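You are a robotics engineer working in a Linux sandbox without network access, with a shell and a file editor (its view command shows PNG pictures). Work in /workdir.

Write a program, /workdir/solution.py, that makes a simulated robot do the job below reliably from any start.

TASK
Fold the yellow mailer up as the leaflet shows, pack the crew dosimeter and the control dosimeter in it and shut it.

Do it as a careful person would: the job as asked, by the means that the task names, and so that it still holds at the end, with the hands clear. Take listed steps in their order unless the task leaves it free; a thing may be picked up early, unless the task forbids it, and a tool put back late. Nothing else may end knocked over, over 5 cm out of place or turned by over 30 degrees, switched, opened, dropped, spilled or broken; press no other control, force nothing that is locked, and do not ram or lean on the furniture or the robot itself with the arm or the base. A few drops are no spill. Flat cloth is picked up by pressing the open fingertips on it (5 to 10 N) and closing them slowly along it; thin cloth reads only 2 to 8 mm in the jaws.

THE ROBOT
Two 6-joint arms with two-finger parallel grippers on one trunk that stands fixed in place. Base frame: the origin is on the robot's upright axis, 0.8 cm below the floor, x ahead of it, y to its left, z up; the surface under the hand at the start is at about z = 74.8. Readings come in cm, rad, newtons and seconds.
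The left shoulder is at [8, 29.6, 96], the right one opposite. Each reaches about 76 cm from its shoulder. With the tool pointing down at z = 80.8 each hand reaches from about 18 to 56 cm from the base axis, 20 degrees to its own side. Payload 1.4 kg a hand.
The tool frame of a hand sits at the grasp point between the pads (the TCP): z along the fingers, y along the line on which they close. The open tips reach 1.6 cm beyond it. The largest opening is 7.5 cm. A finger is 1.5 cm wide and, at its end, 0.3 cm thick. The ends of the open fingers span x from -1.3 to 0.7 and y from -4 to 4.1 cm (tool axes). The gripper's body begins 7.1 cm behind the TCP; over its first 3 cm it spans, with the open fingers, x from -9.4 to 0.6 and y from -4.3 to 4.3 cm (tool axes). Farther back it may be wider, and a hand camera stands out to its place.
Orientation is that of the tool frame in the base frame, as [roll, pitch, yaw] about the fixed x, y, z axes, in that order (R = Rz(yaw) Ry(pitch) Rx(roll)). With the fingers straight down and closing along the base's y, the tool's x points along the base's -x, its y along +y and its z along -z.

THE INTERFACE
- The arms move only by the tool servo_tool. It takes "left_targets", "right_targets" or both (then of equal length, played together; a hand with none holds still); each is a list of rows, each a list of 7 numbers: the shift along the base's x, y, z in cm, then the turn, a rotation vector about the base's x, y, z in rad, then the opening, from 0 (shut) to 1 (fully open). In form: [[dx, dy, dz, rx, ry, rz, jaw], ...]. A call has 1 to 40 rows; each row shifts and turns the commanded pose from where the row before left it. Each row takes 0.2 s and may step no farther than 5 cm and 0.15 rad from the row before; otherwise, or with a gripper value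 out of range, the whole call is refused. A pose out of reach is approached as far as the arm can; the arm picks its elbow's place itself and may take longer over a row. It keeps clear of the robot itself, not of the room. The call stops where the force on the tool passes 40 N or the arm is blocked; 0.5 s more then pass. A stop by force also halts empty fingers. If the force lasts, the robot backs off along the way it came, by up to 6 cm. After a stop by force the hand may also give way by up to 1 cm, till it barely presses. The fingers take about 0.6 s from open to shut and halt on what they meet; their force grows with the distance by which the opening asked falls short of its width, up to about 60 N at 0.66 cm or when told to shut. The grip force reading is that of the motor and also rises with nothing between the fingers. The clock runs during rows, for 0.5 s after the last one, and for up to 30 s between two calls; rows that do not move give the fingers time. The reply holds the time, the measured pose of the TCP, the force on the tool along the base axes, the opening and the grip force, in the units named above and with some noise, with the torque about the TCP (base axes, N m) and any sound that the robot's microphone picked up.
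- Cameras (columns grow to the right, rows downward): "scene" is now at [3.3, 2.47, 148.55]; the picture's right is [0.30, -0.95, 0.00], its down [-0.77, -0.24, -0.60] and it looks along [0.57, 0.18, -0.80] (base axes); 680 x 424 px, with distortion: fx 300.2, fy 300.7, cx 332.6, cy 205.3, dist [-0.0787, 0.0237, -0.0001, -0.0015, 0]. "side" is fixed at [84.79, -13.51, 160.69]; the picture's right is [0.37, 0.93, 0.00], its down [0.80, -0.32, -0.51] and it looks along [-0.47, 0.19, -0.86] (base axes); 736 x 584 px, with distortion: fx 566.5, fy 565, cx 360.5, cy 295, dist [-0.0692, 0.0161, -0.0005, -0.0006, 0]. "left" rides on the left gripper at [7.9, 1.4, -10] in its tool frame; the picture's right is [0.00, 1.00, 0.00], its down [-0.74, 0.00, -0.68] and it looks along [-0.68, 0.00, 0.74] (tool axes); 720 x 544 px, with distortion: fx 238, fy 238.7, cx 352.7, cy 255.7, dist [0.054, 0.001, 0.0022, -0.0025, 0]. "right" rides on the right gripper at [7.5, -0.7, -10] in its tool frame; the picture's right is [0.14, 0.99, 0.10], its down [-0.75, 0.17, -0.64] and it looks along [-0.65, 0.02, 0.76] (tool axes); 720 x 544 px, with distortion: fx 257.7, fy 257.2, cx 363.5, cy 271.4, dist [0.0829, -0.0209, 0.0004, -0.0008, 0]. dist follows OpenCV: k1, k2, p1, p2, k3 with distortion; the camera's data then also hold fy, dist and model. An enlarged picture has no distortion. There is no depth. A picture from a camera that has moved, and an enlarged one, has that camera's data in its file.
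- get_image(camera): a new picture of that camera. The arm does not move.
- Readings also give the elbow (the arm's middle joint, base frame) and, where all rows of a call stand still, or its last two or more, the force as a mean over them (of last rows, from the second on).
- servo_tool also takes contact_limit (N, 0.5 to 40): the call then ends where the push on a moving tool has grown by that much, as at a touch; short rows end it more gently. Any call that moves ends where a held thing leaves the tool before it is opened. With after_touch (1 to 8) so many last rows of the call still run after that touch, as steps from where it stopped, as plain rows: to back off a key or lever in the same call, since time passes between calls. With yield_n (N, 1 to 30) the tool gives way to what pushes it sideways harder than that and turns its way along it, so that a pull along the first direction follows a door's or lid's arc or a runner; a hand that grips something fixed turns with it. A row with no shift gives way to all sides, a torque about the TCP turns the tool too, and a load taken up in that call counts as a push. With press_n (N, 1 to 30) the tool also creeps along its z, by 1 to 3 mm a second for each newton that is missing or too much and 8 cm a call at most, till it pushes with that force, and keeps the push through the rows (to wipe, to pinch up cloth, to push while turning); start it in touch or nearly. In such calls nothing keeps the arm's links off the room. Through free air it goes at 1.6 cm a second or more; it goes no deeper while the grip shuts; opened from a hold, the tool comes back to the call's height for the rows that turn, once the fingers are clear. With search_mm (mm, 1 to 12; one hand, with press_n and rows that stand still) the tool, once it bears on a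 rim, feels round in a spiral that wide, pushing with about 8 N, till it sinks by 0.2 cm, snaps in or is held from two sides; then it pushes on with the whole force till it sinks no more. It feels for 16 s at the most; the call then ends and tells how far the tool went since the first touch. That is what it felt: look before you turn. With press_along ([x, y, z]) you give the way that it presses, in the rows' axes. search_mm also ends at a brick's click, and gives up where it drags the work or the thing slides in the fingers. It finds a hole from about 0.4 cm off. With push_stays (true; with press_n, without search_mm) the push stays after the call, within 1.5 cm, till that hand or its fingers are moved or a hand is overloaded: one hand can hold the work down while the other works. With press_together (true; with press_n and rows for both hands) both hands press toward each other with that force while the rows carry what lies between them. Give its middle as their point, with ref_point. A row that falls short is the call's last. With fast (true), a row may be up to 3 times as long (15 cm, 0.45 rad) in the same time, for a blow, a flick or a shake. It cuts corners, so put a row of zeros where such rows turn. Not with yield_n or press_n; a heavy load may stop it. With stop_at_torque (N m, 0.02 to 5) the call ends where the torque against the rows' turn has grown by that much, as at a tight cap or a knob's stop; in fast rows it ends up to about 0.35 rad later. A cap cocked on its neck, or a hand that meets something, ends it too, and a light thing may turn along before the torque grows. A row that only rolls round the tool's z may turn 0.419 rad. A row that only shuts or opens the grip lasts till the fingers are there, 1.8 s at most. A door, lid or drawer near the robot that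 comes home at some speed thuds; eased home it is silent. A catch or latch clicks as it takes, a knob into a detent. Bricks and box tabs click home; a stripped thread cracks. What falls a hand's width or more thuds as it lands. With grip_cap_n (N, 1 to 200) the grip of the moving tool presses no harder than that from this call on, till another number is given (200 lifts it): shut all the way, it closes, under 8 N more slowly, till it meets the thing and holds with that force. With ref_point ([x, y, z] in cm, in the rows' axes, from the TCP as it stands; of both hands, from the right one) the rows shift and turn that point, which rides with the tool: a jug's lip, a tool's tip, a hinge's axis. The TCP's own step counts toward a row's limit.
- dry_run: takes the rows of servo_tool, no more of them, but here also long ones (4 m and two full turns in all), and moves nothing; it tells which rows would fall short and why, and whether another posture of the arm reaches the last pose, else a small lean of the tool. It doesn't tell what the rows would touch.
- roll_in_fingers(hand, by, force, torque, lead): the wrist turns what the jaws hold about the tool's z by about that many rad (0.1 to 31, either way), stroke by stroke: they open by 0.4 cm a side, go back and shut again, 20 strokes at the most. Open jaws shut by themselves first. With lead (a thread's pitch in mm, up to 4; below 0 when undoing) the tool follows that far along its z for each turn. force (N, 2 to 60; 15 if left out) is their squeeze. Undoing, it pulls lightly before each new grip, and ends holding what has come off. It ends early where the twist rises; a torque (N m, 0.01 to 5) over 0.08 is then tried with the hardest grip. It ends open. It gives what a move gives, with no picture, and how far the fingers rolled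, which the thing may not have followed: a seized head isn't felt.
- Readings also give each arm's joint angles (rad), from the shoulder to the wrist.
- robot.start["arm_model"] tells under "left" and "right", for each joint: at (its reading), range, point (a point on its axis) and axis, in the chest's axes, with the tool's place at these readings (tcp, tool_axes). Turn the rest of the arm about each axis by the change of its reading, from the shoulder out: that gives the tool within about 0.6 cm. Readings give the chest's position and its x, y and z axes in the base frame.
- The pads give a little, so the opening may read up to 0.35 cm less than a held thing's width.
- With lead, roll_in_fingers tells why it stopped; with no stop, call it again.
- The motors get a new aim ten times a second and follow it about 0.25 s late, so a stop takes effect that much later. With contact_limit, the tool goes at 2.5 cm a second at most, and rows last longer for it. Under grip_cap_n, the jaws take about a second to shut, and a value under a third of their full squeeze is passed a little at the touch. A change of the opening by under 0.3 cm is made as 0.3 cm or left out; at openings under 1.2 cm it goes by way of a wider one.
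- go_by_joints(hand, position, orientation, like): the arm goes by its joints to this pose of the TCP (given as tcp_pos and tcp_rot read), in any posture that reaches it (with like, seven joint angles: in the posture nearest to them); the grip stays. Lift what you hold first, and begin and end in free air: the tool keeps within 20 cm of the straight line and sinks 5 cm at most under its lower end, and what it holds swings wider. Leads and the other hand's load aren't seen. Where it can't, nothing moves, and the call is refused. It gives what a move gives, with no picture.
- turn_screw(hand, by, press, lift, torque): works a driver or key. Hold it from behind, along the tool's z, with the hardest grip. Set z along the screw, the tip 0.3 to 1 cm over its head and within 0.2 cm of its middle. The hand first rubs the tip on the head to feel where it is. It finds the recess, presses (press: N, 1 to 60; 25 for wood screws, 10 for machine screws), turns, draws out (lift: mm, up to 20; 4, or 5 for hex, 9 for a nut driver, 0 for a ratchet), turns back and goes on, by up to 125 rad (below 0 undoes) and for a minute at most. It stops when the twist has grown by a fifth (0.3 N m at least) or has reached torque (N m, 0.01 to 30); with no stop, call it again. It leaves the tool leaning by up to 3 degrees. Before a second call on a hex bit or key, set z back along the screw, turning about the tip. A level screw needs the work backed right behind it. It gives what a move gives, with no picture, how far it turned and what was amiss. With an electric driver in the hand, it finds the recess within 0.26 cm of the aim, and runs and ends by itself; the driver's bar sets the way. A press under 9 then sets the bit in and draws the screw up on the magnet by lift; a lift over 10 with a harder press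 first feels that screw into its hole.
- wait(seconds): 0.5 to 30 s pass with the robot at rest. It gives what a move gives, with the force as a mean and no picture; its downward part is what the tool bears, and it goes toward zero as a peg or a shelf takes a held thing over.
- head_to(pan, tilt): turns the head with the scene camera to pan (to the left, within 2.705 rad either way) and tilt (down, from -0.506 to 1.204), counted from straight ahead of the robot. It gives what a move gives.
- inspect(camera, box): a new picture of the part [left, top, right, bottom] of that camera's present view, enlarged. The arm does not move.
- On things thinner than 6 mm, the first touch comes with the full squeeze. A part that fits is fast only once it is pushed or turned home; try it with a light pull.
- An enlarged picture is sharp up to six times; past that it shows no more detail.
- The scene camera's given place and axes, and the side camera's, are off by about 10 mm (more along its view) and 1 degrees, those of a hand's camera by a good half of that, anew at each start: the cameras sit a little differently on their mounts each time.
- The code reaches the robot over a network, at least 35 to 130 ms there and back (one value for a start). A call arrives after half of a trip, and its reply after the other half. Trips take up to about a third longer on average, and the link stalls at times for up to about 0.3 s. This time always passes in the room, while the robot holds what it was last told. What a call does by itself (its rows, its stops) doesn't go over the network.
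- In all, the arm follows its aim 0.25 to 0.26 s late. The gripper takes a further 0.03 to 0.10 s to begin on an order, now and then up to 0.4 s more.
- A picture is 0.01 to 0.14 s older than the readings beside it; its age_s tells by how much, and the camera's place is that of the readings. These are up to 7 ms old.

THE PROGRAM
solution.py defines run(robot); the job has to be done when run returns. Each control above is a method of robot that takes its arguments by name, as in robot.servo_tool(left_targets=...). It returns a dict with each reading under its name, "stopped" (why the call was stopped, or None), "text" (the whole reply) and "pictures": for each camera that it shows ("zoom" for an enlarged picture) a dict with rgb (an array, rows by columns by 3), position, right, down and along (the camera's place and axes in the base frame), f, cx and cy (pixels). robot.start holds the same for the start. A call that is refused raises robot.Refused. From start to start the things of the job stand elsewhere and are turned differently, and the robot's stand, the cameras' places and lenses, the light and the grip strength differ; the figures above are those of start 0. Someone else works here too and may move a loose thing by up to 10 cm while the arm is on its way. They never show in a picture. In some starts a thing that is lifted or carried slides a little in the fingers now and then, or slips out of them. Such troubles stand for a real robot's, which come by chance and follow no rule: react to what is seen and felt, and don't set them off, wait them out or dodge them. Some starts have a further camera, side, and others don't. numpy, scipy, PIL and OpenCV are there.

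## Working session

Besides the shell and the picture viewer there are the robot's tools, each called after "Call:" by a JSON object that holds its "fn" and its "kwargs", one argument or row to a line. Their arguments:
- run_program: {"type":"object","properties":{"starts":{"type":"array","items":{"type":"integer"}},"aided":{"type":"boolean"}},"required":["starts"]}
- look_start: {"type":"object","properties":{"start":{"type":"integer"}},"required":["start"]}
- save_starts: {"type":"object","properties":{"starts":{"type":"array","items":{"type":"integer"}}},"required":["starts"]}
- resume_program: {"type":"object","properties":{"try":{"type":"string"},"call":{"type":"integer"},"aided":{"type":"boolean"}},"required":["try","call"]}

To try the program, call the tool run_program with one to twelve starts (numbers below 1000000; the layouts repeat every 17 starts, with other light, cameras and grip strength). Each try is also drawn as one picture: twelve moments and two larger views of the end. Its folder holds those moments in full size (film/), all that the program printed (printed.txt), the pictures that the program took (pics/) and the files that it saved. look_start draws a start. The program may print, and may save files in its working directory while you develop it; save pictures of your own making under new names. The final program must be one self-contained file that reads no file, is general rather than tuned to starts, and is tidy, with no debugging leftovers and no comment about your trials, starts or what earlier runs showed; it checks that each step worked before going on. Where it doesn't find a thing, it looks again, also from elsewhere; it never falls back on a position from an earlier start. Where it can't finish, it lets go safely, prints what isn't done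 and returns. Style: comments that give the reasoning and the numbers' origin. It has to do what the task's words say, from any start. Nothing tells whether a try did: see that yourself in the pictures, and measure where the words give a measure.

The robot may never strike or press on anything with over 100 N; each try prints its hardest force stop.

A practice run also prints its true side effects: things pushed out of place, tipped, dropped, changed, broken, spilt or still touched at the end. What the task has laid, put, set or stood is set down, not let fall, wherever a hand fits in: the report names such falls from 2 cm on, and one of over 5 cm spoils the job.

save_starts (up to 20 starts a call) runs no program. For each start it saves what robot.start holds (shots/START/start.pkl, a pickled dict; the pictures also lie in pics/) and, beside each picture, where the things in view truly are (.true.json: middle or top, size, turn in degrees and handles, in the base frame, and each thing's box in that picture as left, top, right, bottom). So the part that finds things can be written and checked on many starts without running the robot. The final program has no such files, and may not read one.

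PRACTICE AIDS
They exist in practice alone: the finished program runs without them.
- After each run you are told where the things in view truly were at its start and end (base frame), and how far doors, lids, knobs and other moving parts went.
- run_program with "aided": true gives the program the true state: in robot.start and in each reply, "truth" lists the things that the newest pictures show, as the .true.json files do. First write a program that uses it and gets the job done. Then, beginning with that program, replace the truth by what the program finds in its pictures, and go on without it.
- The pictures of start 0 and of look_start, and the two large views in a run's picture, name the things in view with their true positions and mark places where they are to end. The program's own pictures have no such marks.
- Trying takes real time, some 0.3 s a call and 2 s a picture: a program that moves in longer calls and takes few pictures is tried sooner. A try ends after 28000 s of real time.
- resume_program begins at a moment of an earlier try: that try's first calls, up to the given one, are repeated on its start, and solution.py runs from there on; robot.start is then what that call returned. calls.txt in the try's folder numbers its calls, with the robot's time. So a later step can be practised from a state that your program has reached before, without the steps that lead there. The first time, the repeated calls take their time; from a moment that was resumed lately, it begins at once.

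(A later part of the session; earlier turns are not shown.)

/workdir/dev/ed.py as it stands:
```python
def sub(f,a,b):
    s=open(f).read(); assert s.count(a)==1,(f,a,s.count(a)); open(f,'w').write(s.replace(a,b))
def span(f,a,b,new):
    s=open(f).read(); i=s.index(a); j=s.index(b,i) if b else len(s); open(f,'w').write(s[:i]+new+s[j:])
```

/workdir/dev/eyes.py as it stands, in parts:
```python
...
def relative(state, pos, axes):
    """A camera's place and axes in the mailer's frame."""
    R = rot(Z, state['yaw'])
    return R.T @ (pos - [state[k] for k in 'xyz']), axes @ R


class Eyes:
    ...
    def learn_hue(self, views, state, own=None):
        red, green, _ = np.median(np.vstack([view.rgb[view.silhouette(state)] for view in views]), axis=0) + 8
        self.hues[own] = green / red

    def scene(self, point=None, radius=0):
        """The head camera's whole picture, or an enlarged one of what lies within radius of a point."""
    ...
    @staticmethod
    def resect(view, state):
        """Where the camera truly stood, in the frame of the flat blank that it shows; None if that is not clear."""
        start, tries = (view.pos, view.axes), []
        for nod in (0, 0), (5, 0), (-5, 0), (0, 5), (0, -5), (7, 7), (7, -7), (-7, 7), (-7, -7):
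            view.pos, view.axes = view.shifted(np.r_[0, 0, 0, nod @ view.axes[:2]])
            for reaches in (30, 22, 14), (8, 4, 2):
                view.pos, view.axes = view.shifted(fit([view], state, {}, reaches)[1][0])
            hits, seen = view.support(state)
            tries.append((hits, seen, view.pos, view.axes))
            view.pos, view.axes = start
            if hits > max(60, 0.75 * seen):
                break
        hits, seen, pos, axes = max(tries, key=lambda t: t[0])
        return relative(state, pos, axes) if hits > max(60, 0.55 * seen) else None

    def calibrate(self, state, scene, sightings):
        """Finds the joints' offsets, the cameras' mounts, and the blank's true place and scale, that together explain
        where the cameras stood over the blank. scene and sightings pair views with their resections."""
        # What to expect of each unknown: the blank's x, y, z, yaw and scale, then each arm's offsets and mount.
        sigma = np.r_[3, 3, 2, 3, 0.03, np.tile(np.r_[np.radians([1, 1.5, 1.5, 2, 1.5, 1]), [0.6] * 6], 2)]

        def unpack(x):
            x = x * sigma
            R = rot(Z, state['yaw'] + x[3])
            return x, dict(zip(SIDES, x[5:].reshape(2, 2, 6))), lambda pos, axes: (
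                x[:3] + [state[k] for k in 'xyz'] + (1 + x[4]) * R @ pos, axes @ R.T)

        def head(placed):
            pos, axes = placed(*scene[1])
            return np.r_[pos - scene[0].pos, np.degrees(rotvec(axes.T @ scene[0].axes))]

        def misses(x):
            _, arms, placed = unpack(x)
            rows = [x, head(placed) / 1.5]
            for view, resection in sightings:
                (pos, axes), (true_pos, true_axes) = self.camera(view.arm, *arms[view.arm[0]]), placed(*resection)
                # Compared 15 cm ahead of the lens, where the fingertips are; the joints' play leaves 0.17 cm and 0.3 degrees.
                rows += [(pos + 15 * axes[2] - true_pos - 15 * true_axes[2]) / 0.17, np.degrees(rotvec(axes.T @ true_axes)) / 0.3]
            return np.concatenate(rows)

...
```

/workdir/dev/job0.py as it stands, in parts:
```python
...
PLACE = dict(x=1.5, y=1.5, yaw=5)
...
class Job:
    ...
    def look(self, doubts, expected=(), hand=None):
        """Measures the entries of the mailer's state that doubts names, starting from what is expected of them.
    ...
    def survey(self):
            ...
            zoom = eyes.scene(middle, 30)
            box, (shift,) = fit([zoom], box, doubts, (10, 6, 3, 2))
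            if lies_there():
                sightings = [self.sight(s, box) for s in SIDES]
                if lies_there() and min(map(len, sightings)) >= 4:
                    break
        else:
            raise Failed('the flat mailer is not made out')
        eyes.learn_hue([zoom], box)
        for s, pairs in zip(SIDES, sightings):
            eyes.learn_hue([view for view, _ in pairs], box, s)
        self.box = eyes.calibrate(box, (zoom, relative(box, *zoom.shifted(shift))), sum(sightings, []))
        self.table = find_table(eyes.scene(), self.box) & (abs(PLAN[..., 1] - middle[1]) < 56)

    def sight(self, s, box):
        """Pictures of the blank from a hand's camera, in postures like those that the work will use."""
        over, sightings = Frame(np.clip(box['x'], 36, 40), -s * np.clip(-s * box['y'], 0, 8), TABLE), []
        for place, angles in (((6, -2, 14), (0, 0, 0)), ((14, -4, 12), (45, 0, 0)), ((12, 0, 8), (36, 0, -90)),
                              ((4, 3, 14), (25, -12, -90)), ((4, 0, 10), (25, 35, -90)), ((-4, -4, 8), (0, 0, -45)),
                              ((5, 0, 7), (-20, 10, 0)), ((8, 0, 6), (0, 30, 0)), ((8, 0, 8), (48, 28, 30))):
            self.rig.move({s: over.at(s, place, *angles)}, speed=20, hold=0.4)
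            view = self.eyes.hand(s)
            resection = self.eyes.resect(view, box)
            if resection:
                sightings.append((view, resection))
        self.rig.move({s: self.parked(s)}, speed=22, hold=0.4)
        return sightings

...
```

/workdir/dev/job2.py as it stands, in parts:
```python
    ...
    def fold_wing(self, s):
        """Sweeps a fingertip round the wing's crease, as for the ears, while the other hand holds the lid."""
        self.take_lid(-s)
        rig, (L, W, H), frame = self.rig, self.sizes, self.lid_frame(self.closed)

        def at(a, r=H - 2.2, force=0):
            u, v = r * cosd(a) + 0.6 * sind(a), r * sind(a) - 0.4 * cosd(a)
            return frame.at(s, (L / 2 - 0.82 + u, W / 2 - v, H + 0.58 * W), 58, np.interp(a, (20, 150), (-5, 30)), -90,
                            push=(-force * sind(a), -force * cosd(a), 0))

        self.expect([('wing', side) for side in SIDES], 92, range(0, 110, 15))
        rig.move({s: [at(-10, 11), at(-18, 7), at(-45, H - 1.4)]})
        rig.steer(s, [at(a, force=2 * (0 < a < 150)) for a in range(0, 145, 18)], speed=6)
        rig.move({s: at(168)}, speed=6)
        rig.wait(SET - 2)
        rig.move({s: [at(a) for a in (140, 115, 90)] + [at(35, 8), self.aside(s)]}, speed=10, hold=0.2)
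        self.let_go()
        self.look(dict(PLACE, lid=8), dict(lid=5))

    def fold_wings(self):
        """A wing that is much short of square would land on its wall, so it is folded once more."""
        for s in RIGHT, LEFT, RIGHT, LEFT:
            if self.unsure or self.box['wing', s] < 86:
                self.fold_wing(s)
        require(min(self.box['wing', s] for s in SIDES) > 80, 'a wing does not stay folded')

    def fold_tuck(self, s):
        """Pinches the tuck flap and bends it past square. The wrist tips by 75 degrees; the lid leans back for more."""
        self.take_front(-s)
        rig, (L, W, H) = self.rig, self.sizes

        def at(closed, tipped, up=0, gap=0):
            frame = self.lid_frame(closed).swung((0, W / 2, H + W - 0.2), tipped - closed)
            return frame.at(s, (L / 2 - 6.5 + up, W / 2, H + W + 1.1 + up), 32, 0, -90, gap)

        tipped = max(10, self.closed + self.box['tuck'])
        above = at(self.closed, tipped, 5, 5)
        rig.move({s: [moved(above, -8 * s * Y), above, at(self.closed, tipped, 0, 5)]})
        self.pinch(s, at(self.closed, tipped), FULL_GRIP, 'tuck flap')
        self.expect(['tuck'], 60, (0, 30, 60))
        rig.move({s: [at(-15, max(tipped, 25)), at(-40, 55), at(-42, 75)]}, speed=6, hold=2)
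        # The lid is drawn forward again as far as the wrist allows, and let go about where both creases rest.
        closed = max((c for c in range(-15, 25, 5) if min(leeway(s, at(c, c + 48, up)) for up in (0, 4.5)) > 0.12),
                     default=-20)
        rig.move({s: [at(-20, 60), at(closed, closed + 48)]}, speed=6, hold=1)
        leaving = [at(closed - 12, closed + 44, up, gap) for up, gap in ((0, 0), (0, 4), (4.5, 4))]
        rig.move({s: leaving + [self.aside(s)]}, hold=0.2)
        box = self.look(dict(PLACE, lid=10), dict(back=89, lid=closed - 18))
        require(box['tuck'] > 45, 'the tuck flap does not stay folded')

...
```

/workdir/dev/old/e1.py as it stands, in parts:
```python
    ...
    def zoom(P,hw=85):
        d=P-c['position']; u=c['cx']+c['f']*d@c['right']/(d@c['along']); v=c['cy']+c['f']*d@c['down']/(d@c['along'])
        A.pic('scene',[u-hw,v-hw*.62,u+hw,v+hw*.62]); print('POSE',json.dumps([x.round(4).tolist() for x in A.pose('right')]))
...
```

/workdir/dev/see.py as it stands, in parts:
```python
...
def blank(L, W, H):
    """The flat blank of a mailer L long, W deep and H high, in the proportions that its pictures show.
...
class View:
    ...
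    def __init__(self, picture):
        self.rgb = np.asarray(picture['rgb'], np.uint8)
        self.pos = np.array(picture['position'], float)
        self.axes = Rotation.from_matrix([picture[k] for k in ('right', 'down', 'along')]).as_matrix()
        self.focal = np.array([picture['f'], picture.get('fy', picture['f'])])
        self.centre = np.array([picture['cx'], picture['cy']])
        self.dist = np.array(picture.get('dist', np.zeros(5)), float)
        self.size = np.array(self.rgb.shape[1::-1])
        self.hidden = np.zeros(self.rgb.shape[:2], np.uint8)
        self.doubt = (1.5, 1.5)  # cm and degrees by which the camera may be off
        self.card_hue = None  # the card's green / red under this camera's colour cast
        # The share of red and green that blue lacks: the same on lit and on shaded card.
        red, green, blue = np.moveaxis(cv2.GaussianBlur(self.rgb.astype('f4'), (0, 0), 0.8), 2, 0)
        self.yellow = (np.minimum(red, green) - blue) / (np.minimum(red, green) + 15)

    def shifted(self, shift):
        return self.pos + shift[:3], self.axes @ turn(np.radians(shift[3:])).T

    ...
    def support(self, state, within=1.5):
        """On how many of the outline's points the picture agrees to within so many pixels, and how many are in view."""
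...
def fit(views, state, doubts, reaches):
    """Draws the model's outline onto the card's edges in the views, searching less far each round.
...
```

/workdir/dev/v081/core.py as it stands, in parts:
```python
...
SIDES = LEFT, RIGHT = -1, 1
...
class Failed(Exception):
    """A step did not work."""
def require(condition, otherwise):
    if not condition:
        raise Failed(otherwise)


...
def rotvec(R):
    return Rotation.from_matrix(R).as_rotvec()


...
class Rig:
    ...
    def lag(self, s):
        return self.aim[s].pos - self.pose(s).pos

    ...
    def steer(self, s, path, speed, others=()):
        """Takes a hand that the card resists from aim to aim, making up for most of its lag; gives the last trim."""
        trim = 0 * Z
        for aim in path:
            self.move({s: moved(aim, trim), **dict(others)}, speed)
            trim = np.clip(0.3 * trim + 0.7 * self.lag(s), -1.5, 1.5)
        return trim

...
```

```bash
cd /workdir/dev && cat > e.py <<'E'
from ed import *
sub('core.py',"""            trim = np.clip(0.3""","""            require(np.linalg.norm(self.lag(s) - trim) < 2.2, 'the card catches on something')
            trim = np.clip(0.3""")
span('job2.py',"        self.look(dict(PLACE, lid=8), dict(lid=5))","    def fold_tuck",'''
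    def fold_wings(self):
        """A wing that is 15 degrees short of square would land on its wall, so one that comes near that is folded again."""
        for least in 86, 86, 86, 83, 80:
            box = self.look(dict(PLACE, lid=8))
            s = min(RIGHT, LEFT, key=lambda s: box['wing', s])
            if box['wing', s] > least:
                return
            self.fold_wing(s)
        raise Failed('a wing does not stay folded')

''')
sub('see.py',"""        self.focal = np""","""        self.given = self.pos, self.axes
        self.focal = np""")
span('eyes.py',"    def resect","        # What to expect of each",'''    def resect(view, state):
        """Puts a view's camera where it truly stood over the flat blank; tells whether the picture shows that clearly."""
        start, tries = (view.pos, view.axes), []
        for nod in (0, 0), (5, 0), (-5, 0), (0, 5), (0, -5), (7, 7), (7, -7), (-7, 7), (-7, -7):
            view.pos, view.axes = view.shifted(np.r_[0, 0, 0, nod @ view.axes[:2]])
            for reaches in (30, 22, 14), (8, 4, 2):
                view.pos, view.axes = view.shifted(fit([view], state, {}, reaches)[1][0])
            hits, seen = view.support(state)
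            tries.append((hits, seen, view.pos, view.axes))
            view.pos, view.axes = start
            if hits > max(60, 0.75 * seen):
                break
        hits, seen, view.pos, view.axes = max(tries, key=lambda t: t[0])
        return hits > max(60, 0.55 * seen)

    def calibrate(self, state, views):
        """Finds the joints' offsets, the cameras' mounts, and the blank's true place and sizes, that together explain
        where the cameras stood over the blank. The first of the views is the head's."""
        state, shifts = fit(views, state, dict(L=0.3, W=0.3, H=0.2), (3, 2))
        resections = [relative(state, *view.shifted(shift)) for view, shift in zip(views, shifts)]
''')
sub('eyes.py',"""            pos, axes = placed(*scene[1])
            return np.r_[pos - scene[0].pos, np.degrees(rotvec(axes.T @ scene[0].axes))]
""","""            (pos, axes), (true_pos, true_axes) = views[0].given, placed(*resections[0])
            return np.r_[true_pos - pos, np.degrees(rotvec(true_axes.T @ axes))]
""")
sub('eyes.py',"for view, resection in sightings:","for view, resection in zip(views[1:], resections[1:]):")
sub('job0.py',"""        for s, pairs in zip(SIDES, sightings):
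            eyes.learn_hue([view for view, _ in pairs], box, s)
        self.box = eyes.calibrate(box, (zoom, relative(box, *zoom.shifted(shift))), sum(sightings, []))
""","""        for s, views in zip(SIDES, sightings):
            eyes.learn_hue(views, box, s)
        self.box = eyes.calibrate(box, sum(sightings, [zoom]))
""")
sub('job0.py',"""        eyes.learn_hue([zoom], box)
""","""        zoom.pos, zoom.axes = zoom.shifted(shift)
        eyes.learn_hue([zoom], box)
""")
sub('job0.py',"""            resection = self.eyes.resect(view, box)
            if resection:
                sightings.append((view, resection))
""","""            if self.eyes.resect(view, box):
                sightings.append(view)
""")
E
python3 e.py && python3 mk.py ..
```

```text
(no output)
```

Call:
{"fn": "run_program", "kwargs": {
  "starts": [53,54,65,60,61,62,63,64,66,67],
  "aided": true
}}

```text
start 53: the program ran to its end; ended at 749 s after 363 calls; force stops 0; side effects: none; picture: runs/082_start53/film.png
truly, at the start (base frame, cm): yellow mailer middle [41.5, 1.8, 74.5], turned -86.0 degrees; crew dosimeter middle [55.3, 28.2, 75.4], turned -135.0 degrees; yellow mailer inside top [42.0, 1.9, 74.6], turned -86.0 degrees; control dosimeter middle [35.5, -31.3, 75.4], turned 84.0 degrees; yellow mailer right front ear middle [33.3, -9.5, 74.5], turned to -0.0 degrees (shut 90.0, open 0.0); yellow mailer right wall top middle [42.4, -11.8, 74.5], turned to 0.0 degrees (shut 90.0, open 0.0); yellow mailer right outer wall middle [42.2, -9.0, 74.5], turned to 0.0 degrees (shut 90.0, open 0.0); yellow mailer right inner wall middle [42.6, -14.6, 74.5], turned to 0.0 degrees (shut 90.0, open 0.0); yellow mailer front wall middle [32.5, 1.3, 74.5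], turned to 0.0 degrees (shut 90.0, open 0.0); yellow mailer right back ear middle [51.1, -8.4, 74.5], turned to 0.0 degrees (shut 90.0, open 0.0); yellow mailer back wall middle [50.6, 2.4, 74.5], turned to -0.0 degrees (shut 90.0, open 0.0); yellow mailer left front ear middle [32.0, 12.0, 74.5], turned to -0.0 degrees (shut 90.0, open 0.0); yellow mailer left outer wall middle [40.9, 12.6, 74.5], turned to 0.0 degrees (shut 90.0, open 0.0); yellow mailer left wall top middle [40.7, 15.5, 74.5], turned to 0.0 degrees (shut 90.0, open 0.0); yellow mailer right lid wing middle [60.4, -6.3, 74.5], turned to 0.0 degrees (shut 90.0, open 0.0); yellow mailer left back ear middle [49.7, 13.2, 74.5], turned to 0.0 degrees (shut 90.0, open 0.0)
truly, at the end (base frame, cm): yellow mailer middle [39.2, 0.1, 74.5], turned -88.0 degrees; crew dosimeter middle [38.7, 3.2, 75.6], turned -180.0 degrees; yellow mailer inside top [39.6, 0.1, 74.6], turned -88.0 degrees; control dosimeter middle [38.9, -2.6, 75.6], turned 0.0 degrees; yellow mailer left wall top middle [39.0, 8.1, 79.7], turned to 87.1 degrees (shut 90.0, open 0.0); yellow mailer left front ear middle [35.3, 8.0, 77.0], turned to 89.6 degrees (shut 90.0, open 0.0); yellow mailer right front ear middle [35.7, -8.0, 77.0], turned to 89.6 degrees (shut 90.0, open 0.0); yellow mailer right wall top middle [39.4, -7.9, 79.7], turned to 87.3 degrees (shut 90.0, open 0.0)
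truly, parts that move: yellow mailer right front ear turns from 90 (shut) to 0 (open) degrees: -0 at the start, -0 to 163.1 on the way, 89.6 at the end; yellow mailer right wall top turns from 90 (shut) to 0 (open) degrees: 0 at the start, 0 to 101.3 on the way, 87.3 at the end; yellow mailer right outer wall turns from 90 (shut) to 0 (open) degrees: 0 at the start, 0 to 90.5 on the way, 89.5 at the end; yellow mailer right inner wall turns from 90 (shut) to 0 (open) degrees: 0 at the start, 0 to 108.2 on the way, 92.5 at the end; yellow mailer front wall turns from 90 (shut) to 0 (open) degrees: 0 at the start, 0 to 113.2 on the way, 89.4 at the end; yellow mailer right back ear turns from 90 (shut) to 0 (open) degrees: 0 at the start, -10 to 152 on the way, 89.6 at the end; yellow mailer back wall turns from 90 (shut) to 0 (open) degrees: -0 at the start, -0 to 145.3 on the way, 91 at the end; yellow mailer left front ear turns from 90 (shut) to 0 (open) degrees: -0 at the start, -0 to 164.5 on the way, 89.6 at the end
DONE [39.2 0.1 74.5] -88/0 lfe=90 lT=87 rfe=90 rT=87 []

start 54: the program ran to its end; ended at 872 s after 438 calls; force stops 0; side effects: none; picture: runs/082_start54/film.png
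truly, at the start (base frame, cm): yellow mailer middle [50.0, 9.0, 74.8], turned 88.0 degrees; crew dosimeter middle [52.1, 33.3, 75.6], turned -22.0 degrees; yellow mailer inside top [49.6, 9.0, 74.9], turned 88.0 degrees; control dosimeter middle [45.7, -19.1, 75.6], turned 24.0 degrees; yellow mailer right lid wing middle [33.9, 19.7, 74.8], turned to 0.0 degrees (shut 90.0, open 0.0); yellow mailer right back ear middle [42.4, 20.7, 74.8], turned to 0.0 degrees (shut 90.0, open 0.0); yellow mailer right inner wall middle [50.6, 25.9, 74.8], turned to 0.0 degrees (shut 90.0, open 0.0); yellow mailer right wall top middle [50.5, 23.3, 74.8], turned to 0.0 degrees (shut 90.0, open 0.0); yellow mailer right outer wall middle [50.4, 20.6, 74.8], turned to -0.0 degrees (shut 90.0, open 0.0); yellow mailer tuck flap middle [26.0, 9.9, 74.8], turned to -0.0 degrees (shut 90.0, open 0.0)
truly, at the end (base frame, cm): yellow mailer middle [37.8, 0.5, 74.8], turned -86.0 degrees; crew dosimeter middle [37.4, 3.3, 75.8], turned 4.0 degrees; yellow mailer inside top [38.1, 0.5, 74.9], turned -86.0 degrees; control dosimeter middle [38.2, -5.1, 75.8], turned 0.0 degrees; yellow mailer left wall top middle [37.1, 9.4, 79.7], turned to 87.6 degrees (shut 90.0, open 0.0); yellow mailer right front ear middle [35.1, -8.6, 77.2], turned to 89.5 degrees (shut 90.0, open 0.0); yellow mailer right wall top middle [38.4, -8.4, 79.7], turned to 87.6 degrees (shut 90.0, open 0.0); yellow mailer left front ear middle [33.9, 9.2, 77.2], turned to 89.5 degrees (shut 90.0, open 0.0); yellow mailer left outer wall middle [37.1, 9.6, 77.3], turned to 89.5 degrees (shut 90.0, open 0.0)
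truly, parts that move: yellow mailer right lid wing turns from 90 (shut) to 0 (open) degrees: 0 at the start, 0 to 156.4 on the way, 90.8 at the end; yellow mailer right back ear turns from 90 (shut) to 0 (open) degrees: 0 at the start, -6.5 to 150.7 on the way, 89.5 at the end; yellow mailer right inner wall turns from 90 (shut) to 0 (open) degrees: 0 at the start, 0 to 107.8 on the way, 92.3 at the end; yellow mailer right wall top turns from 90 (shut) to 0 (open) degrees: 0 at the start, 0 to 102.2 on the way, 87.6 at the end; yellow mailer right outer wall turns from 90 (shut) to 0 (open) degrees: -0 at the start, -0 to 90.6 on the way, 89.5 at the end; yellow mailer tuck flap turns from 90 (shut) to 0 (open) degrees: -0 at the start, -16.6 to 124.8 on the way, 88.6 at the end; yellow mailer lid turns from 90 (shut) to 0 (open) degrees: -0 at the start, -36.9 to 90.9 on the way, 90.9 at the end; yellow mailer back wall turns from 90 (shut) to 0 (open) degrees: -0 at the start, -0.1 to 143.4 on the way, 91.2 at the end
DONE [37.8 0.5 74.8] -86/0 lfe=90 lO=90 lT=88 rfe=90 rT=88 ['fold_walls: the edge of the tuck flap does not come up']

start 65: the program ran to its end; ended at 530 s after 279 calls; force stops 0; side effects: none; picture: runs/082_start65/film.png
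truly, at the start (base frame, cm): yellow mailer middle [43.7, -9.5, 73.9], turned -57.0 degrees; crew dosimeter middle [67.0, -20.6, 74.6], turned -28.0 degrees; yellow mailer inside top [44.1, -9.3, 74.0], turned -57.0 degrees; control dosimeter middle [37.9, 23.4, 74.6], turned -160.0 degrees; yellow mailer front wall middle [36.5, -14.3, 73.9], turned to 0.0 degrees (shut 90.0, open 0.0); yellow mailer right front ear middle [42.7, -23.6, 73.9], turned to -0.0 degrees (shut 90.0, open 0.0); yellow mailer left front ear middle [30.4, -4.8, 73.9], turned to -0.0 degrees (shut 90.0, open 0.0); yellow mailer right outer wall middle [50.2, -19.3, 73.9], turned to -0.0 degrees (shut 90.0, open 0.0); yellow mailer right wall top middle [51.8, -21.8, 73.9], turned to 0.0 degrees (shut 90.0, open 0.0); yellow mailer left outer wall middle [37.3, 0.3, 73.9], turned to -0.0 degrees (shut 90.0, open 0.0); yellow mailer right inner wall middle [53.5, -24.3, 73.9], turned to 0.0 degrees (shut 90.0, open 0.0); yellow mailer back wall middle [51.1, -4.7, 73.9], turned to -0.0 degrees (shut 90.0, open 0.0); yellow mailer left wall top middle [35.7, 2.8, 73.9], turned to 0.0 degrees (shut 90.0, open 0.0); yellow mailer right back ear middle [57.1, -14.2, 73.9], turned to 0.0 degrees (shut 90.0, open 0.0); yellow mailer left inner wall middle [34.0, 5.3, 73.9], turned to 0.0 degrees (shut 90.0, open 0.0); yellow mailer left back ear middle [44.8, 4.6, 73.9], turned to 0.0 degrees (shut 90.0, open 0.0)
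truly, at the end (base frame, cm): yellow mailer middle [38.8, 1.9, 73.9], turned -87.0 degrees; crew dosimeter middle [67.0, -20.6, 74.6], turned -28.0 degrees; yellow mailer inside top [39.2, 1.9, 74.0], turned -87.0 degrees; control dosimeter middle [54.5, 25.6, 74.6], turned -154.0 degrees; yellow mailer left lid wing middle [44.4, 12.4, 85.6], turned to 0.1 degrees (shut 90.0, open 0.0); yellow mailer left wall top middle [38.3, 10.5, 79.5], turned to 88.0 degrees (shut 90.0, open 0.0); yellow mailer right lid wing middle [45.6, -7.9, 85.6], turned to 0.0 degrees (shut 90.0, open 0.0); yellow mailer left front ear middle [35.0, 10.3, 76.5], turned to 89.5 degrees (shut 90.0, open 0.0); yellow mailer left outer wall middle [38.3, 10.8, 76.7], turned to 89.6 degrees (shut 90.0, open 0.0); yellow mailer right wall top middle [39.3, -6.8, 79.5], turned to 87.9 degrees (shut 90.0, open 0.0); yellow mailer left inner wall middle [38.3, 10.3, 76.7], turned to 92.3 degrees (shut 90.0, open 0.0); yellow mailer right front ear middle [36.0, -7.0, 76.5], turned to 89.5 degrees (shut 90.0, open 0.0); yellow mailer right outer wall middle [39.4, -7.0, 76.7], turned to 89.6 degrees (shut 90.0, open 0.0); yellow mailer left back ear middle [41.7, 10.7, 76.5], turned to 89.5 degrees (shut 90.0, open 0.0); yellow mailer right inner wall middle [39.3, -6.5, 76.7], turned to 92.5 degrees (shut 90.0, open 0.0); yellow mailer right back ear middle [42.7, -6.6, 76.5], turned to 89.5 degrees (shut 90.0, open 0.0)
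truly, parts that move: yellow mailer front wall turns from 90 (shut) to 0 (open) degrees: 0 at the start, 0 to 120.5 on the way, 89.9 at the end; yellow mailer right front ear turns from 90 (shut) to 0 (open) degrees: -0 at the start, -0 to 152.9 on the way, 89.5 at the end; yellow mailer left front ear turns from 90 (shut) to 0 (open) degrees: -0 at the start, -0 to 164.4 on the way, 89.5 at the end; yellow mailer right outer wall turns from 90 (shut) to 0 (open) degrees: -0 at the start, -0 to 90.4 on the way, 89.6 at the end; yellow mailer right wall top turns from 90 (shut) to 0 (open) degrees: 0 at the start, 0 to 101.7 on the way, 87.9 at the end; yellow mailer left outer wall turns from 90 (shut) to 0 (open) degrees: -0 at the start, -2.1 to 90.5 on the way, 89.6 at the end; yellow mailer right inner wall turns from 90 (shut) to 0 (open) degrees: 0 at the start, 0 to 114.5 on the way, 92.5 at the end; yellow mailer back wall turns from 90 (shut) to 0 (open) degrees: -0 at the start, -0 to 145.2 on the way, 89.2 at the end
FAILED [38.8 1.9 73.9] -87/0 lfe=90 lbe=90 lO=90 lT=88 lI=92 rfe=90 rbe=90 rO=90 rT=88 rI=92 ["packcrew: a place is out of the right hand's reach", "packcrew: a place is out of the right hand's reach", "packcrew: a place is out of the right hand's reach"]

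start 60: the program ran to its end; ended at 692 s after 349 calls; force stops 0; side effects: none; picture: runs/082_start60/film.png
truly, at the start (base frame, cm): yellow mailer middle [39.1, 1.0, 73.5], turned -139.0 degrees; crew dosimeter middle [61.1, -29.0, 74.3], turned -17.0 degrees; yellow mailer inside top [39.4, 0.7, 73.6], turned -139.0 degrees; control dosimeter middle [48.5, 25.6, 74.3], turned 27.0 degrees; yellow mailer right lid wing middle [43.9, -18.7, 73.5], turned to 0.0 degrees (shut 90.0, open 0.0)
truly, at the end (base frame, cm): yellow mailer middle [38.6, 0.9, 73.5], turned -88.0 degrees; crew dosimeter middle [38.2, -2.2, 74.5], turned 3.0 degrees; yellow mailer inside top [39.0, 0.9, 73.6], turned -88.0 degrees; control dosimeter middle [37.5, 4.1, 74.5], turned 2.0 degrees; yellow mailer left wall top middle [38.4, 8.9, 78.7], turned to 88.8 degrees (shut 90.0, open 0.0)
truly, parts that move: yellow mailer right lid wing turns from 90 (shut) to 0 (open) degrees: 0 at the start, 0 to 163.7 on the way, 97.6 at the end; yellow mailer right back ear turns from 90 (shut) to 0 (open) degrees: 0 at the start, -9.8 to 153.6 on the way, 89.6 at the end; yellow mailer left front ear turns from 90 (shut) to 0 (open) degrees: -0 at the start, -0 to 160.7 on the way, 89.6 at the end; yellow mailer right inner wall turns from 90 (shut) to 0 (open) degrees: 0 at the start, 0 to 110.3 on the way, 93.1 at the end; yellow mailer front wall turns from 90 (shut) to 0 (open) degrees: 0 at the start, 0 to 120.5 on the way, 89.2 at the end; yellow mailer left outer wall turns from 90 (shut) to 0 (open) degrees: 0 at the start, 0 to 90.5 on the way, 89.5 at the end; yellow mailer left wall top turns from 90 (shut) to 0 (open) degrees: 0 at the start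, 0 to 102.2 on the way, 88.8 at the end; yellow mailer right front ear turns from 90 (shut) to 0 (open) degrees: -0 at the start, -0 to 165.9 on the way, 89.6 at the end
DONE [38.6 0.9 73.5] -88/0 lT=89 []

start 61: the program ran to its end; ended at 737 s after 375 calls; force stops 0; side effects: none; picture: runs/082_start61/film.png
truly, at the start (base frame, cm): yellow mailer middle [37.0, 8.6, 74.0], turned 136.0 degrees; crew dosimeter middle [31.6, 36.0, 74.7], turned -143.0 degrees; yellow mailer inside top [36.7, 8.2, 74.1], turned 136.0 degrees; control dosimeter middle [37.7, -18.5, 74.7], turned -109.0 degrees; yellow mailer right front ear middle [35.2, 22.7, 74.0], turned to -0.0 degrees (shut 90.0, open 0.0); yellow mailer lid middle [24.4, -4.5, 74.0], turned to 0.0 degrees (shut 90.0, open 0.0); yellow mailer back wall middle [30.7, 2.0, 74.0], turned to -0.0 degrees (shut 90.0, open 0.0); yellow mailer left lid wing middle [31.3, -11.5, 74.0], turned to 0.0 degrees (shut 90.0, open 0.0); yellow mailer tuck flap middle [18.4, -10.7, 74.0], turned to -0.0 degrees (shut 90.0, open 0.0); yellow mailer right outer wall middle [28.8, 16.5, 74.0], turned to 0.0 degrees (shut 90.0, open 0.0); yellow mailer right wall top middle [26.6, 18.6, 74.0], turned to 0.0 degrees (shut 90.0, open 0.0); yellow mailer front wall middle [43.3, 15.1, 74.0], turned to 0.0 degrees (shut 90.0, open 0.0); yellow mailer left back ear middle [38.8, -5.6, 74.0], turned to 0.0 degrees (shut 90.0, open 0.0); yellow mailer right lid wing middle [17.1, 2.2, 74.0], turned to 0.0 degrees (shut 90.0, open 0.0); yellow mailer right inner wall middle [24.4, 20.6, 74.0], turned to 0.0 degrees (shut 90.0, open 0.0); yellow mailer right back ear middle [22.8, 9.8, 74.0], turned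 to 0.0 degrees (shut 90.0, open 0.0)
truly, at the end (base frame, cm): yellow mailer middle [38.7, 0.3, 74.0], turned -90.0 degrees; crew dosimeter middle [37.3, 3.4, 74.9], turned -179.0 degrees; yellow mailer inside top [39.2, 0.3, 74.1], turned -90.0 degrees; control dosimeter middle [38.2, -2.6, 74.9], turned -178.0 degrees; yellow mailer left wall top middle [38.8, 8.7, 79.6], turned to 88.1 degrees (shut 90.0, open 0.0); yellow mailer right wall top middle [38.7, -8.0, 79.6], turned to 86.7 degrees (shut 90.0, open 0.0); yellow mailer left front ear middle [35.2, 8.7, 76.6], turned to 89.6 degrees (shut 90.0, open 0.0)
truly, parts that move: yellow mailer right front ear turns from 90 (shut) to 0 (open) degrees: -0 at the start, -0 to 162.5 on the way, 89.6 at the end; yellow mailer lid turns from 90 (shut) to 0 (open) degrees: 0 at the start, -37.4 to 91 on the way, 91 at the end; yellow mailer back wall turns from 90 (shut) to 0 (open) degrees: -0 at the start, -0.1 to 145.2 on the way, 90.9 at the end; yellow mailer left lid wing turns from 90 (shut) to 0 (open) degrees: 0 at the start, -0.7 to 159.3 on the way, 94.9 at the end; yellow mailer tuck flap turns from 90 (shut) to 0 (open) degrees: -0 at the start, -18.4 to 126.5 on the way, 88.5 at the end; yellow mailer right outer wall turns from 90 (shut) to 0 (open) degrees: 0 at the start, 0 to 90.5 on the way, 89.5 at the end; yellow mailer right wall top turns from 90 (shut) to 0 (open) degrees: 0 at the start, -1.1 to 100.6 on the way, 86.7 at the end; yellow mailer front wall turns from 90 (shut) to 0 (open) degrees: 0 at the start, 0 to 121 on the way, 89.4 at the end
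DONE [38.7 0.3 74.0] -90/0 lfe=90 lT=88 rT=87 []

start 62: the program ran to its end; ended at 813 s after 408 calls; force stops 0; side effects: none; picture: runs/082_start62/film.png
truly, at the start (base frame, cm): yellow mailer middle [48.1, -3.7, 73.1], turned -156.0 degrees; crew dosimeter middle [46.0, 21.0, 73.9], turned 113.0 degrees; yellow mailer inside top [48.2, -4.1, 73.2], turned -156.0 degrees; control dosimeter middle [42.7, -33.2, 73.9], turned -131.0 degrees; yellow mailer right front ear middle [34.3, -0.9, 73.1], turned to -0.0 degrees (shut 90.0, open 0.0); yellow mailer front wall middle [44.7, 3.9, 73.1], turned to 0.0 degrees (shut 90.0, open 0.0); yellow mailer right outer wall middle [37.3, -8.5, 73.1], turned to -0.0 degrees (shut 90.0, open 0.0); yellow mailer right wall top middle [34.7, -9.6, 73.1], turned to 0.0 degrees (shut 90.0, open 0.0); yellow mailer right inner wall middle [32.2, -10.7, 73.1], turned to 0.0 degrees (shut 90.0, open 0.0); yellow mailer left front ear middle [55.3, 8.4, 73.1], turned to -0.0 degrees (shut 90.0, open 0.0); yellow mailer right back ear middle [40.9, -15.8, 73.1], turned to 0.0 degrees (shut 90.0, open 0.0); yellow mailer back wall middle [51.4, -11.3, 73.1], turned to -0.0 degrees (shut 90.0, open 0.0); yellow mailer left outer wall middle [58.8, 1.0, 73.1], turned to -0.0 degrees (shut 90.0, open 0.0); yellow mailer left wall top middle [61.4, 2.1, 73.1], turned to 0.0 degrees (shut 90.0, open 0.0); yellow mailer left inner wall middle [63.9, 3.2, 73.1], turned to 0.0 degrees (shut 90.0, open 0.0); yellow mailer left back ear middle [61.8, -6.6, 73.1], turned to 0.0 degrees (shut 90.0, open 0.0)
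truly, at the end (base frame, cm): yellow mailer middle [40.5, -0.2, 73.1], turned -90.0 degrees; crew dosimeter middle [40.3, 2.8, 74.1], turned 179.0 degrees; yellow mailer inside top [40.9, -0.2, 73.2], turned -90.0 degrees; control dosimeter middle [40.2, -3.0, 74.1], turned 179.0 degrees; yellow mailer right wall top middle [40.5, -9.1, 78.3], turned to 90.7 degrees (shut 90.0, open 0.0); yellow mailer right front ear middle [37.2, -9.1, 75.6], turned to 89.5 degrees (shut 90.0, open 0.0)
truly, parts that move: yellow mailer right front ear turns from 90 (shut) to 0 (open) degrees: -0 at the start, -0 to 161.2 on the way, 89.5 at the end; yellow mailer front wall turns from 90 (shut) to 0 (open) degrees: 0 at the start, -0.1 to 106.4 on the way, 89.3 at the end; yellow mailer right outer wall turns from 90 (shut) to 0 (open) degrees: -0 at the start, -1.9 to 90.5 on the way, 89.5 at the end; yellow mailer right wall top turns from 90 (shut) to 0 (open) degrees: 0 at the start, 0 to 103.4 on the way, 90.7 at the end; yellow mailer right inner wall turns from 90 (shut) to 0 (open) degrees: 0 at the start, 0 to 105.7 on the way, 89.3 at the end; yellow mailer left front ear turns from 90 (shut) to 0 (open) degrees: -0 at the start, -0 to 163 on the way, 89.5 at the end; yellow mailer right back ear turns from 90 (shut) to 0 (open) degrees: 0 at the start, -6.4 to 146.3 on the way, 89.5 at the end; yellow mailer back wall turns from 90 (shut) to 0 (open) degrees: -0 at the start, -0 to 143.4 on the way, 91.2 at the end
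DONE [40.5 -0.2 73.1] -90/0 rfe=90 rT=91 ['fold_walls: the edge of the tuck flap does not come up']

start 63: the program ran to its end; ended at 706 s after 351 calls; force stops 0; side effects: none; picture: runs/082_start63/film.png
truly, at the start (base frame, cm): yellow mailer middle [46.7, -2.7, 73.8], turned 149.0 degrees; crew dosimeter middle [46.4, -32.5, 74.5], turned 29.0 degrees; yellow mailer inside top [46.5, -3.0, 73.9], turned 149.0 degrees; control dosimeter middle [44.5, 24.6, 74.5], turned 131.0 degrees; yellow mailer tuck flap middle [35.1, -22.0, 73.8], turned to -0.0 degrees (shut 90.0, open 0.0); yellow mailer left lid wing middle [47.0, -20.9, 73.8], turned to 0.0 degrees (shut 90.0, open 0.0)
truly, at the end (base frame, cm): yellow mailer middle [37.6, -0.7, 73.8], turned -92.0 degrees; crew dosimeter middle [37.3, -3.6, 74.7], turned -3.0 degrees; yellow mailer inside top [37.9, -0.7, 73.9], turned -92.0 degrees; control dosimeter middle [37.7, 2.4, 74.7], turned 178.0 degrees; yellow mailer left wall top middle [37.9, 7.8, 78.5], turned to 88.1 degrees (shut 90.0, open 0.0); yellow mailer left front ear middle [34.9, 7.9, 76.0], turned to 89.5 degrees (shut 90.0, open 0.0)
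truly, parts that move: yellow mailer tuck flap turns from 90 (shut) to 0 (open) degrees: -0 at the start, -15.8 to 130.5 on the way, 88.7 at the end; yellow mailer left lid wing turns from 90 (shut) to 0 (open) degrees: 0 at the start, -0.4 to 149.3 on the way, 88.8 at the end; yellow mailer lid turns from 90 (shut) to 0 (open) degrees: -0 at the start, -36.6 to 90.8 on the way, 90.8 at the end; yellow mailer right lid wing turns from 90 (shut) to 0 (open) degrees: 0 at the start, 0 to 145 on the way, 87.7 at the end; yellow mailer right outer wall turns from 90 (shut) to 0 (open) degrees: -0 at the start, -0 to 90.6 on the way, 89.5 at the end; yellow mailer right wall top turns from 90 (shut) to 0 (open) degrees: 0 at the start, 0 to 103.1 on the way, 87.9 at the end; yellow mailer right front ear turns from 90 (shut) to 0 (open) degrees: -0 at the start, -0 to 167.6 on the way, 89.5 at the end; yellow mailer right inner wall turns from 90 (shut) to 0 (open) degrees: 0 at the start, 0 to 107.1 on the way, 92.2 at the end
DONE [37.6 -0.7 73.8] -92/0 lfe=90 lT=88 []

start 64: the program ran to its end; ended at 527 s after 282 calls; force stops 0; side effects: none; picture: runs/082_start64/film.png
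truly, at the start (base frame, cm): yellow mailer middle [39.2, -14.1, 75.0], turned -97.0 degrees; crew dosimeter middle [53.0, -32.5, 75.8], turned -120.0 degrees; yellow mailer inside top [39.6, -14.1, 75.1], turned -97.0 degrees; control dosimeter middle [36.0, 25.2, 75.8], turned -134.0 degrees; yellow mailer right inner wall middle [36.9, -31.0, 75.0], turned to 0.0 degrees (shut 90.0, open 0.0); yellow mailer right wall top middle [37.3, -28.1, 75.0], turned to 0.0 degrees (shut 90.0, open 0.0); yellow mailer right outer wall middle [37.7, -25.3, 75.0], turned to 0.0 degrees (shut 90.0, open 0.0); yellow mailer right front ear middle [29.0, -24.0, 75.0], turned to -0.0 degrees (shut 90.0, open 0.0); yellow mailer right back ear middle [46.4, -26.3, 75.0], turned to 0.0 degrees (shut 90.0, open 0.0); yellow mailer left front ear middle [31.9, -1.9, 75.0], turned to -0.0 degrees (shut 90.0, open 0.0); yellow mailer left inner wall middle [41.4, 2.8, 75.0], turned to 0.0 degrees (shut 90.0, open 0.0); yellow mailer left wall top middle [41.0, 0.0, 75.0], turned to 0.0 degrees (shut 90.0, open 0.0); yellow mailer front wall middle [30.4, -12.9, 75.0], turned to 0.0 degrees (shut 90.0, open 0.0); yellow mailer left outer wall middle [40.6, -2.8, 75.0], turned to 0.0 degrees (shut 90.0, open 0.0); yellow mailer back wall middle [48.0, -15.2, 75.0], turned to -0.0 degrees (shut 90.0, open 0.0); yellow mailer right lid wing middle [55.7, -26.1, 75.0], turned to 0.0 degrees (shut 90.0, open 0.0)
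truly, at the end (base frame, cm): yellow mailer middle [39.7, -1.5, 75.0], turned -92.0 degrees; crew dosimeter middle [56.8, -35.9, 75.8], turned -111.0 degrees; yellow mailer inside top [40.1, -1.5, 75.1], turned -92.0 degrees; control dosimeter middle [58.8, 23.7, 75.8], turned -131.0 degrees; yellow mailer left lid wing middle [46.5, 8.1, 86.7], turned to 0.4 degrees (shut 90.0, open 0.0); yellow mailer left wall top middle [40.0, 7.0, 80.3], turned to 91.6 degrees (shut 90.0, open 0.0); yellow mailer left front ear middle [36.5, 7.1, 77.6], turned to 89.5 degrees (shut 90.0, open 0.0); yellow mailer left outer wall middle [40.1, 7.2, 77.7], turned to 89.5 degrees (shut 90.0, open 0.0); yellow mailer right lid wing middle [45.7, -11.5, 86.7], turned to 0.1 degrees (shut 90.0, open 0.0); yellow mailer left inner wall middle [40.0, 6.7, 77.7], turned to 87.6 degrees (shut 90.0, open 0.0); yellow mailer right wall top middle [39.3, -9.9, 80.3], turned to 89.9 degrees (shut 90.0, open 0.0); yellow mailer right front ear middle [35.8, -9.7, 77.6], turned to 89.5 degrees (shut 90.0, open 0.0); yellow mailer left back ear middle [43.6, 6.8, 77.6], turned to 89.5 degrees (shut 90.0, open 0.0); yellow mailer right outer wall middle [39.3, -10.1, 77.7], turned to 89.5 degrees (shut 90.0, open 0.0); yellow mailer right inner wall middle [39.3, -9.7, 77.7], turned to 90.5 degrees (shut 90.0, open 0.0); yellow mailer right back ear middle [42.9, -10.0, 77.6], turned to 89.5 degrees (shut 90.0, open 0.0)
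truly, parts that move: yellow mailer right inner wall turns from 90 (shut) to 0 (open) degrees: 0 at the start, 0 to 107.4 on the way, 90.5 at the end; yellow mailer right wall top turns from 90 (shut) to 0 (open) degrees: 0 at the start, 0 to 103.3 on the way, 89.9 at the end; yellow mailer right outer wall turns from 90 (shut) to 0 (open) degrees: 0 at the start, 0 to 90.5 on the way, 89.5 at the end; yellow mailer right front ear turns from 90 (shut) to 0 (open) degrees: -0 at the start, -0 to 162.9 on the way, 89.5 at the end; yellow mailer right back ear turns from 90 (shut) to 0 (open) degrees: 0 at the start, -10 to 144.6 on the way, 89.5 at the end; yellow mailer left front ear turns from 90 (shut) to 0 (open) degrees: -0 at the start, -0 to 159.2 on the way, 89.5 at the end; yellow mailer left inner wall turns from 90 (shut) to 0 (open) degrees: 0 at the start, -0.4 to 109.1 on the way, 87.6 at the end; yellow mailer left wall top turns from 90 (shut) to 0 (open) degrees: 0 at the start, -0.2 to 103.3 on the way, 91.6 at the end
FAILED [39.7 -1.5 75.0] -92/0 lfe=90 lbe=90 lO=90 lT=92 lI=88 rfe=90 rbe=90 rO=90 rT=90 rI=90 ['packcrew: the crew dosimeter is not seen', 'packcrew: the crew dosimeter is not seen', 'packcrew: the crew dosimeter is not seen']

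start 66: the program ran to its end; ended at 519 s after 295 calls; force stops 0; side effects: none; picture: runs/082_start66/film.png
truly, at the start (base frame, cm): yellow mailer middle [52.3, -7.7, 74.0], turned 119.0 degrees; crew dosimeter middle [38.6, -32.8, 74.8], turned 124.0 degrees; yellow mailer inside top [52.0, -7.9, 74.1], turned 119.0 degrees; control dosimeter middle [65.8, 23.3, 74.8], turned -32.0 degrees; yellow mailer tuck flap middle [31.2, -19.3, 74.0], turned to -0.0 degrees (shut 90.0, open 0.0); yellow mailer lid middle [38.0, -15.6, 74.0], turned to -0.0 degrees (shut 90.0, open 0.0); yellow mailer left lid wing middle [42.4, -24.1, 74.0], turned to 0.0 degrees (shut 90.0, open 0.0); yellow mailer right lid wing middle [33.2, -7.2, 74.0], turned to 0.0 degrees (shut 90.0, open 0.0); yellow mailer back wall middle [45.1, -11.7, 74.0], turned to -0.0 degrees (shut 90.0, open 0.0); yellow mailer left back ear middle [50.4, -21.0, 74.0], turned to 0.0 degrees (shut 90.0, open 0.0); yellow mailer right back ear middle [40.0, -2.2, 74.0], turned to 0.0 degrees (shut 90.0, open 0.0); yellow mailer left outer wall middle [57.7, -17.5, 74.0], turned to -0.0 degrees (shut 90.0, open 0.0); yellow mailer left wall top middle [59.0, -20.0, 74.0], turned to 0.0 degrees (shut 90.0, open 0.0); yellow mailer left inner wall middle [60.3, -22.4, 74.0], turned to 0.0 degrees (shut 90.0, open 0.0); yellow mailer right outer wall middle [46.9, 2.1, 74.0], turned to -0.0 degrees (shut 90.0, open 0.0); yellow mailer right wall top middle [45.6, 4.5, 74.0], turned to 0.0 degrees (shut 90.0, open 0.0)
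truly, at the end (base frame, cm): yellow mailer middle [39.2, 0.2, 74.0], turned -90.0 degrees; crew dosimeter middle [39.2, -2.6, 75.0], turned -180.0 degrees; yellow mailer inside top [39.6, 0.2, 74.1], turned -90.0 degrees; control dosimeter middle [65.8, 23.3, 74.8], turned -32.0 degrees; yellow mailer left lid wing middle [45.0, 9.9, 84.9], turned to -0.5 degrees (shut 90.0, open 0.0); yellow mailer left wall top middle [39.2, 8.6, 79.2], turned to 87.9 degrees (shut 90.0, open 0.0); yellow mailer right lid wing middle [45.1, -9.4, 84.9], turned to 0.0 degrees (shut 90.0, open 0.0); yellow mailer left front ear middle [36.0, 8.5, 76.5], turned to 89.5 degrees (shut 90.0, open 0.0); yellow mailer left outer wall middle [39.2, 8.8, 76.6], turned to 89.5 degrees (shut 90.0, open 0.0); yellow mailer right wall top middle [39.2, -8.1, 79.2], turned to 87.7 degrees (shut 90.0, open 0.0); yellow mailer left inner wall middle [39.2, 8.3, 76.7], turned to 92.3 degrees (shut 90.0, open 0.0); yellow mailer right front ear middle [36.1, -8.1, 76.5], turned to 89.5 degrees (shut 90.0, open 0.0); yellow mailer right outer wall middle [39.2, -8.3, 76.6], turned to 89.5 degrees (shut 90.0, open 0.0); yellow mailer left back ear middle [42.4, 8.5, 76.5], turned to 89.5 degrees (shut 90.0, open 0.0); yellow mailer right inner wall middle [39.2, -7.9, 76.7], turned to 92.7 degrees (shut 90.0, open 0.0); yellow mailer right back ear middle [42.4, -8.1, 76.5], turned to 89.5 degrees (shut 90.0, open 0.0)
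truly, parts that move: yellow mailer tuck flap turns from 90 (shut) to 0 (open) degrees: -0 at the start, -17.9 to 16.8 on the way, 3.9 at the end; yellow mailer lid turns from 90 (shut) to 0 (open) degrees: -0 at the start, -7.5 to 26.2 on the way, -1 at the end; yellow mailer left lid wing turns from 90 (shut) to 0 (open) degrees: 0 at the start, -0.5 to 0 on the way, -0.5 at the end; yellow mailer right lid wing turns from 90 (shut) to 0 (open) degrees: 0 at the start, 0 to 0.1 on the way, 0 at the end; yellow mailer back wall turns from 90 (shut) to 0 (open) degrees: -0 at the start, -0.1 to 145.2 on the way, 89.3 at the end; yellow mailer left back ear turns from 90 (shut) to 0 (open) degrees: 0 at the start, -9.9 to 146.9 on the way, 89.5 at the end; yellow mailer right back ear turns from 90 (shut) to 0 (open) degrees: 0 at the start, -9.9 to 150.6 on the way, 89.5 at the end; yellow mailer left outer wall turns from 90 (shut) to 0 (open) degrees: -0 at the start, -0 to 90.6 on the way, 89.5 at the end
FAILED [39.2 0.2 74.0] -90/0 lfe=90 lbe=90 lO=90 lT=88 lI=92 rfe=90 rbe=90 rO=90 rT=88 rI=93 ['packcrew: the crew dosimeter is not seen', 'packcrew: the crew dosimeter is not seen', 'packcrew: the crew dosimeter is not seen']

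start 67: the program ran to its end; ended at 864 s after 424 calls; force stops 0; side effects: cm box hangs over the edge; picture: runs/082_start67/film.png
truly, at the start (base frame, cm): yellow mailer middle [46.5, -12.4, 73.5], turned -72.0 degrees; crew dosimeter middle [57.0, 13.3, 74.3], turned 167.0 degrees; yellow mailer inside top [46.9, -12.2, 73.6], turned -72.0 degrees; control dosimeter middle [61.3, -36.4, 74.3], turned 0.0 degrees; yellow mailer right front ear middle [41.9, -26.0, 73.5], turned to -0.0 degrees (shut 90.0, open 0.0)
truly, at the end (base frame, cm): yellow mailer middle [34.8, -0.4, 73.5], turned -82.0 degrees; crew dosimeter middle [33.9, 2.3, 74.5], turned -171.0 degrees; yellow mailer inside top [35.2, -0.3, 73.6], turned -82.0 degrees; control dosimeter middle [34.4, -3.6, 74.5], turned 7.0 degrees; yellow mailer left wall top middle [33.5, 8.5, 79.2], turned to 86.9 degrees (shut 90.0, open 0.0); yellow mailer right wall top middle [36.1, -9.3, 79.2], turned to 87.4 degrees (shut 90.0, open 0.0); yellow mailer right front ear middle [32.8, -9.7, 76.2], turned to 89.5 degrees (shut 90.0, open 0.0); yellow mailer left outer wall middle [33.5, 8.8, 76.3], turned to 89.5 degrees (shut 90.0, open 0.0); yellow mailer left back ear middle [36.8, 9.0, 76.1], turned to 89.5 degrees (shut 90.0, open 0.0); yellow mailer right outer wall middle [36.2, -9.5, 76.3], turned to 89.6 degrees (shut 90.0, open 0.0); yellow mailer left inner wall middle [33.5, 8.3, 76.4], turned to 92.4 degrees (shut 90.0, open 0.0); yellow mailer left lid wing middle [33.5, 7.8, 76.8], turned to 93.1 degrees (shut 90.0, open 0.0); yellow mailer right inner wall middle [36.1, -9.0, 76.4], turned to 92.4 degrees (shut 90.0, open 0.0); yellow mailer left front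 ear middle [30.2, 8.0, 76.2], turned to 89.5 degrees (shut 90.0, open 0.0); yellow mailer right lid wing middle [35.9, -8.4, 76.8], turned to 97.2 degrees (shut 90.0, open 0.0); yellow mailer right back ear middle [39.4, -8.8, 76.1], turned to 89.5 degrees (shut 90.0, open 0.0)
truly, parts that move: yellow mailer right front ear turns from 90 (shut) to 0 (open) degrees: -0 at the start, -0 to 166.3 on the way, 89.5 at the end; yellow mailer right inner wall turns from 90 (shut) to 0 (open) degrees: 0 at the start, 0 to 110.7 on the way, 92.4 at the end; yellow mailer right wall top turns from 90 (shut) to 0 (open) degrees: 0 at the start, 0 to 102.7 on the way, 87.4 at the end; yellow mailer right outer wall turns from 90 (shut) to 0 (open) degrees: 0 at the start, 0 to 90.5 on the way, 89.6 at the end; yellow mailer front wall turns from 90 (shut) to 0 (open) degrees: 0 at the start, -1.5 to 113 on the way, 89.4 at the end; yellow mailer left inner wall turns from 90 (shut) to 0 (open) degrees: 0 at the start, 0 to 116.8 on the way, 92.4 at the end; yellow mailer left wall top turns from 90 (shut) to 0 (open) degrees: 0 at the start, -0.1 to 98.3 on the way, 86.9 at the end; yellow mailer left outer wall turns from 90 (shut) to 0 (open) degrees: -0 at the start, -2.1 to 90.4 on the way, 89.5 at the end
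FAILED [34.8 -0.4 73.5] -82/0 lfe=90 lbe=90 lO=90 lT=87 lI=92 lW=93 rfe=90 rbe=90 rO=90 rT=87 rI=92 rW=97 ['shut_lid1: the lid does not stay shut', 'shut_lid1: the lid does not stay shut', 'shut_lid1: the lid does not stay shut']
```

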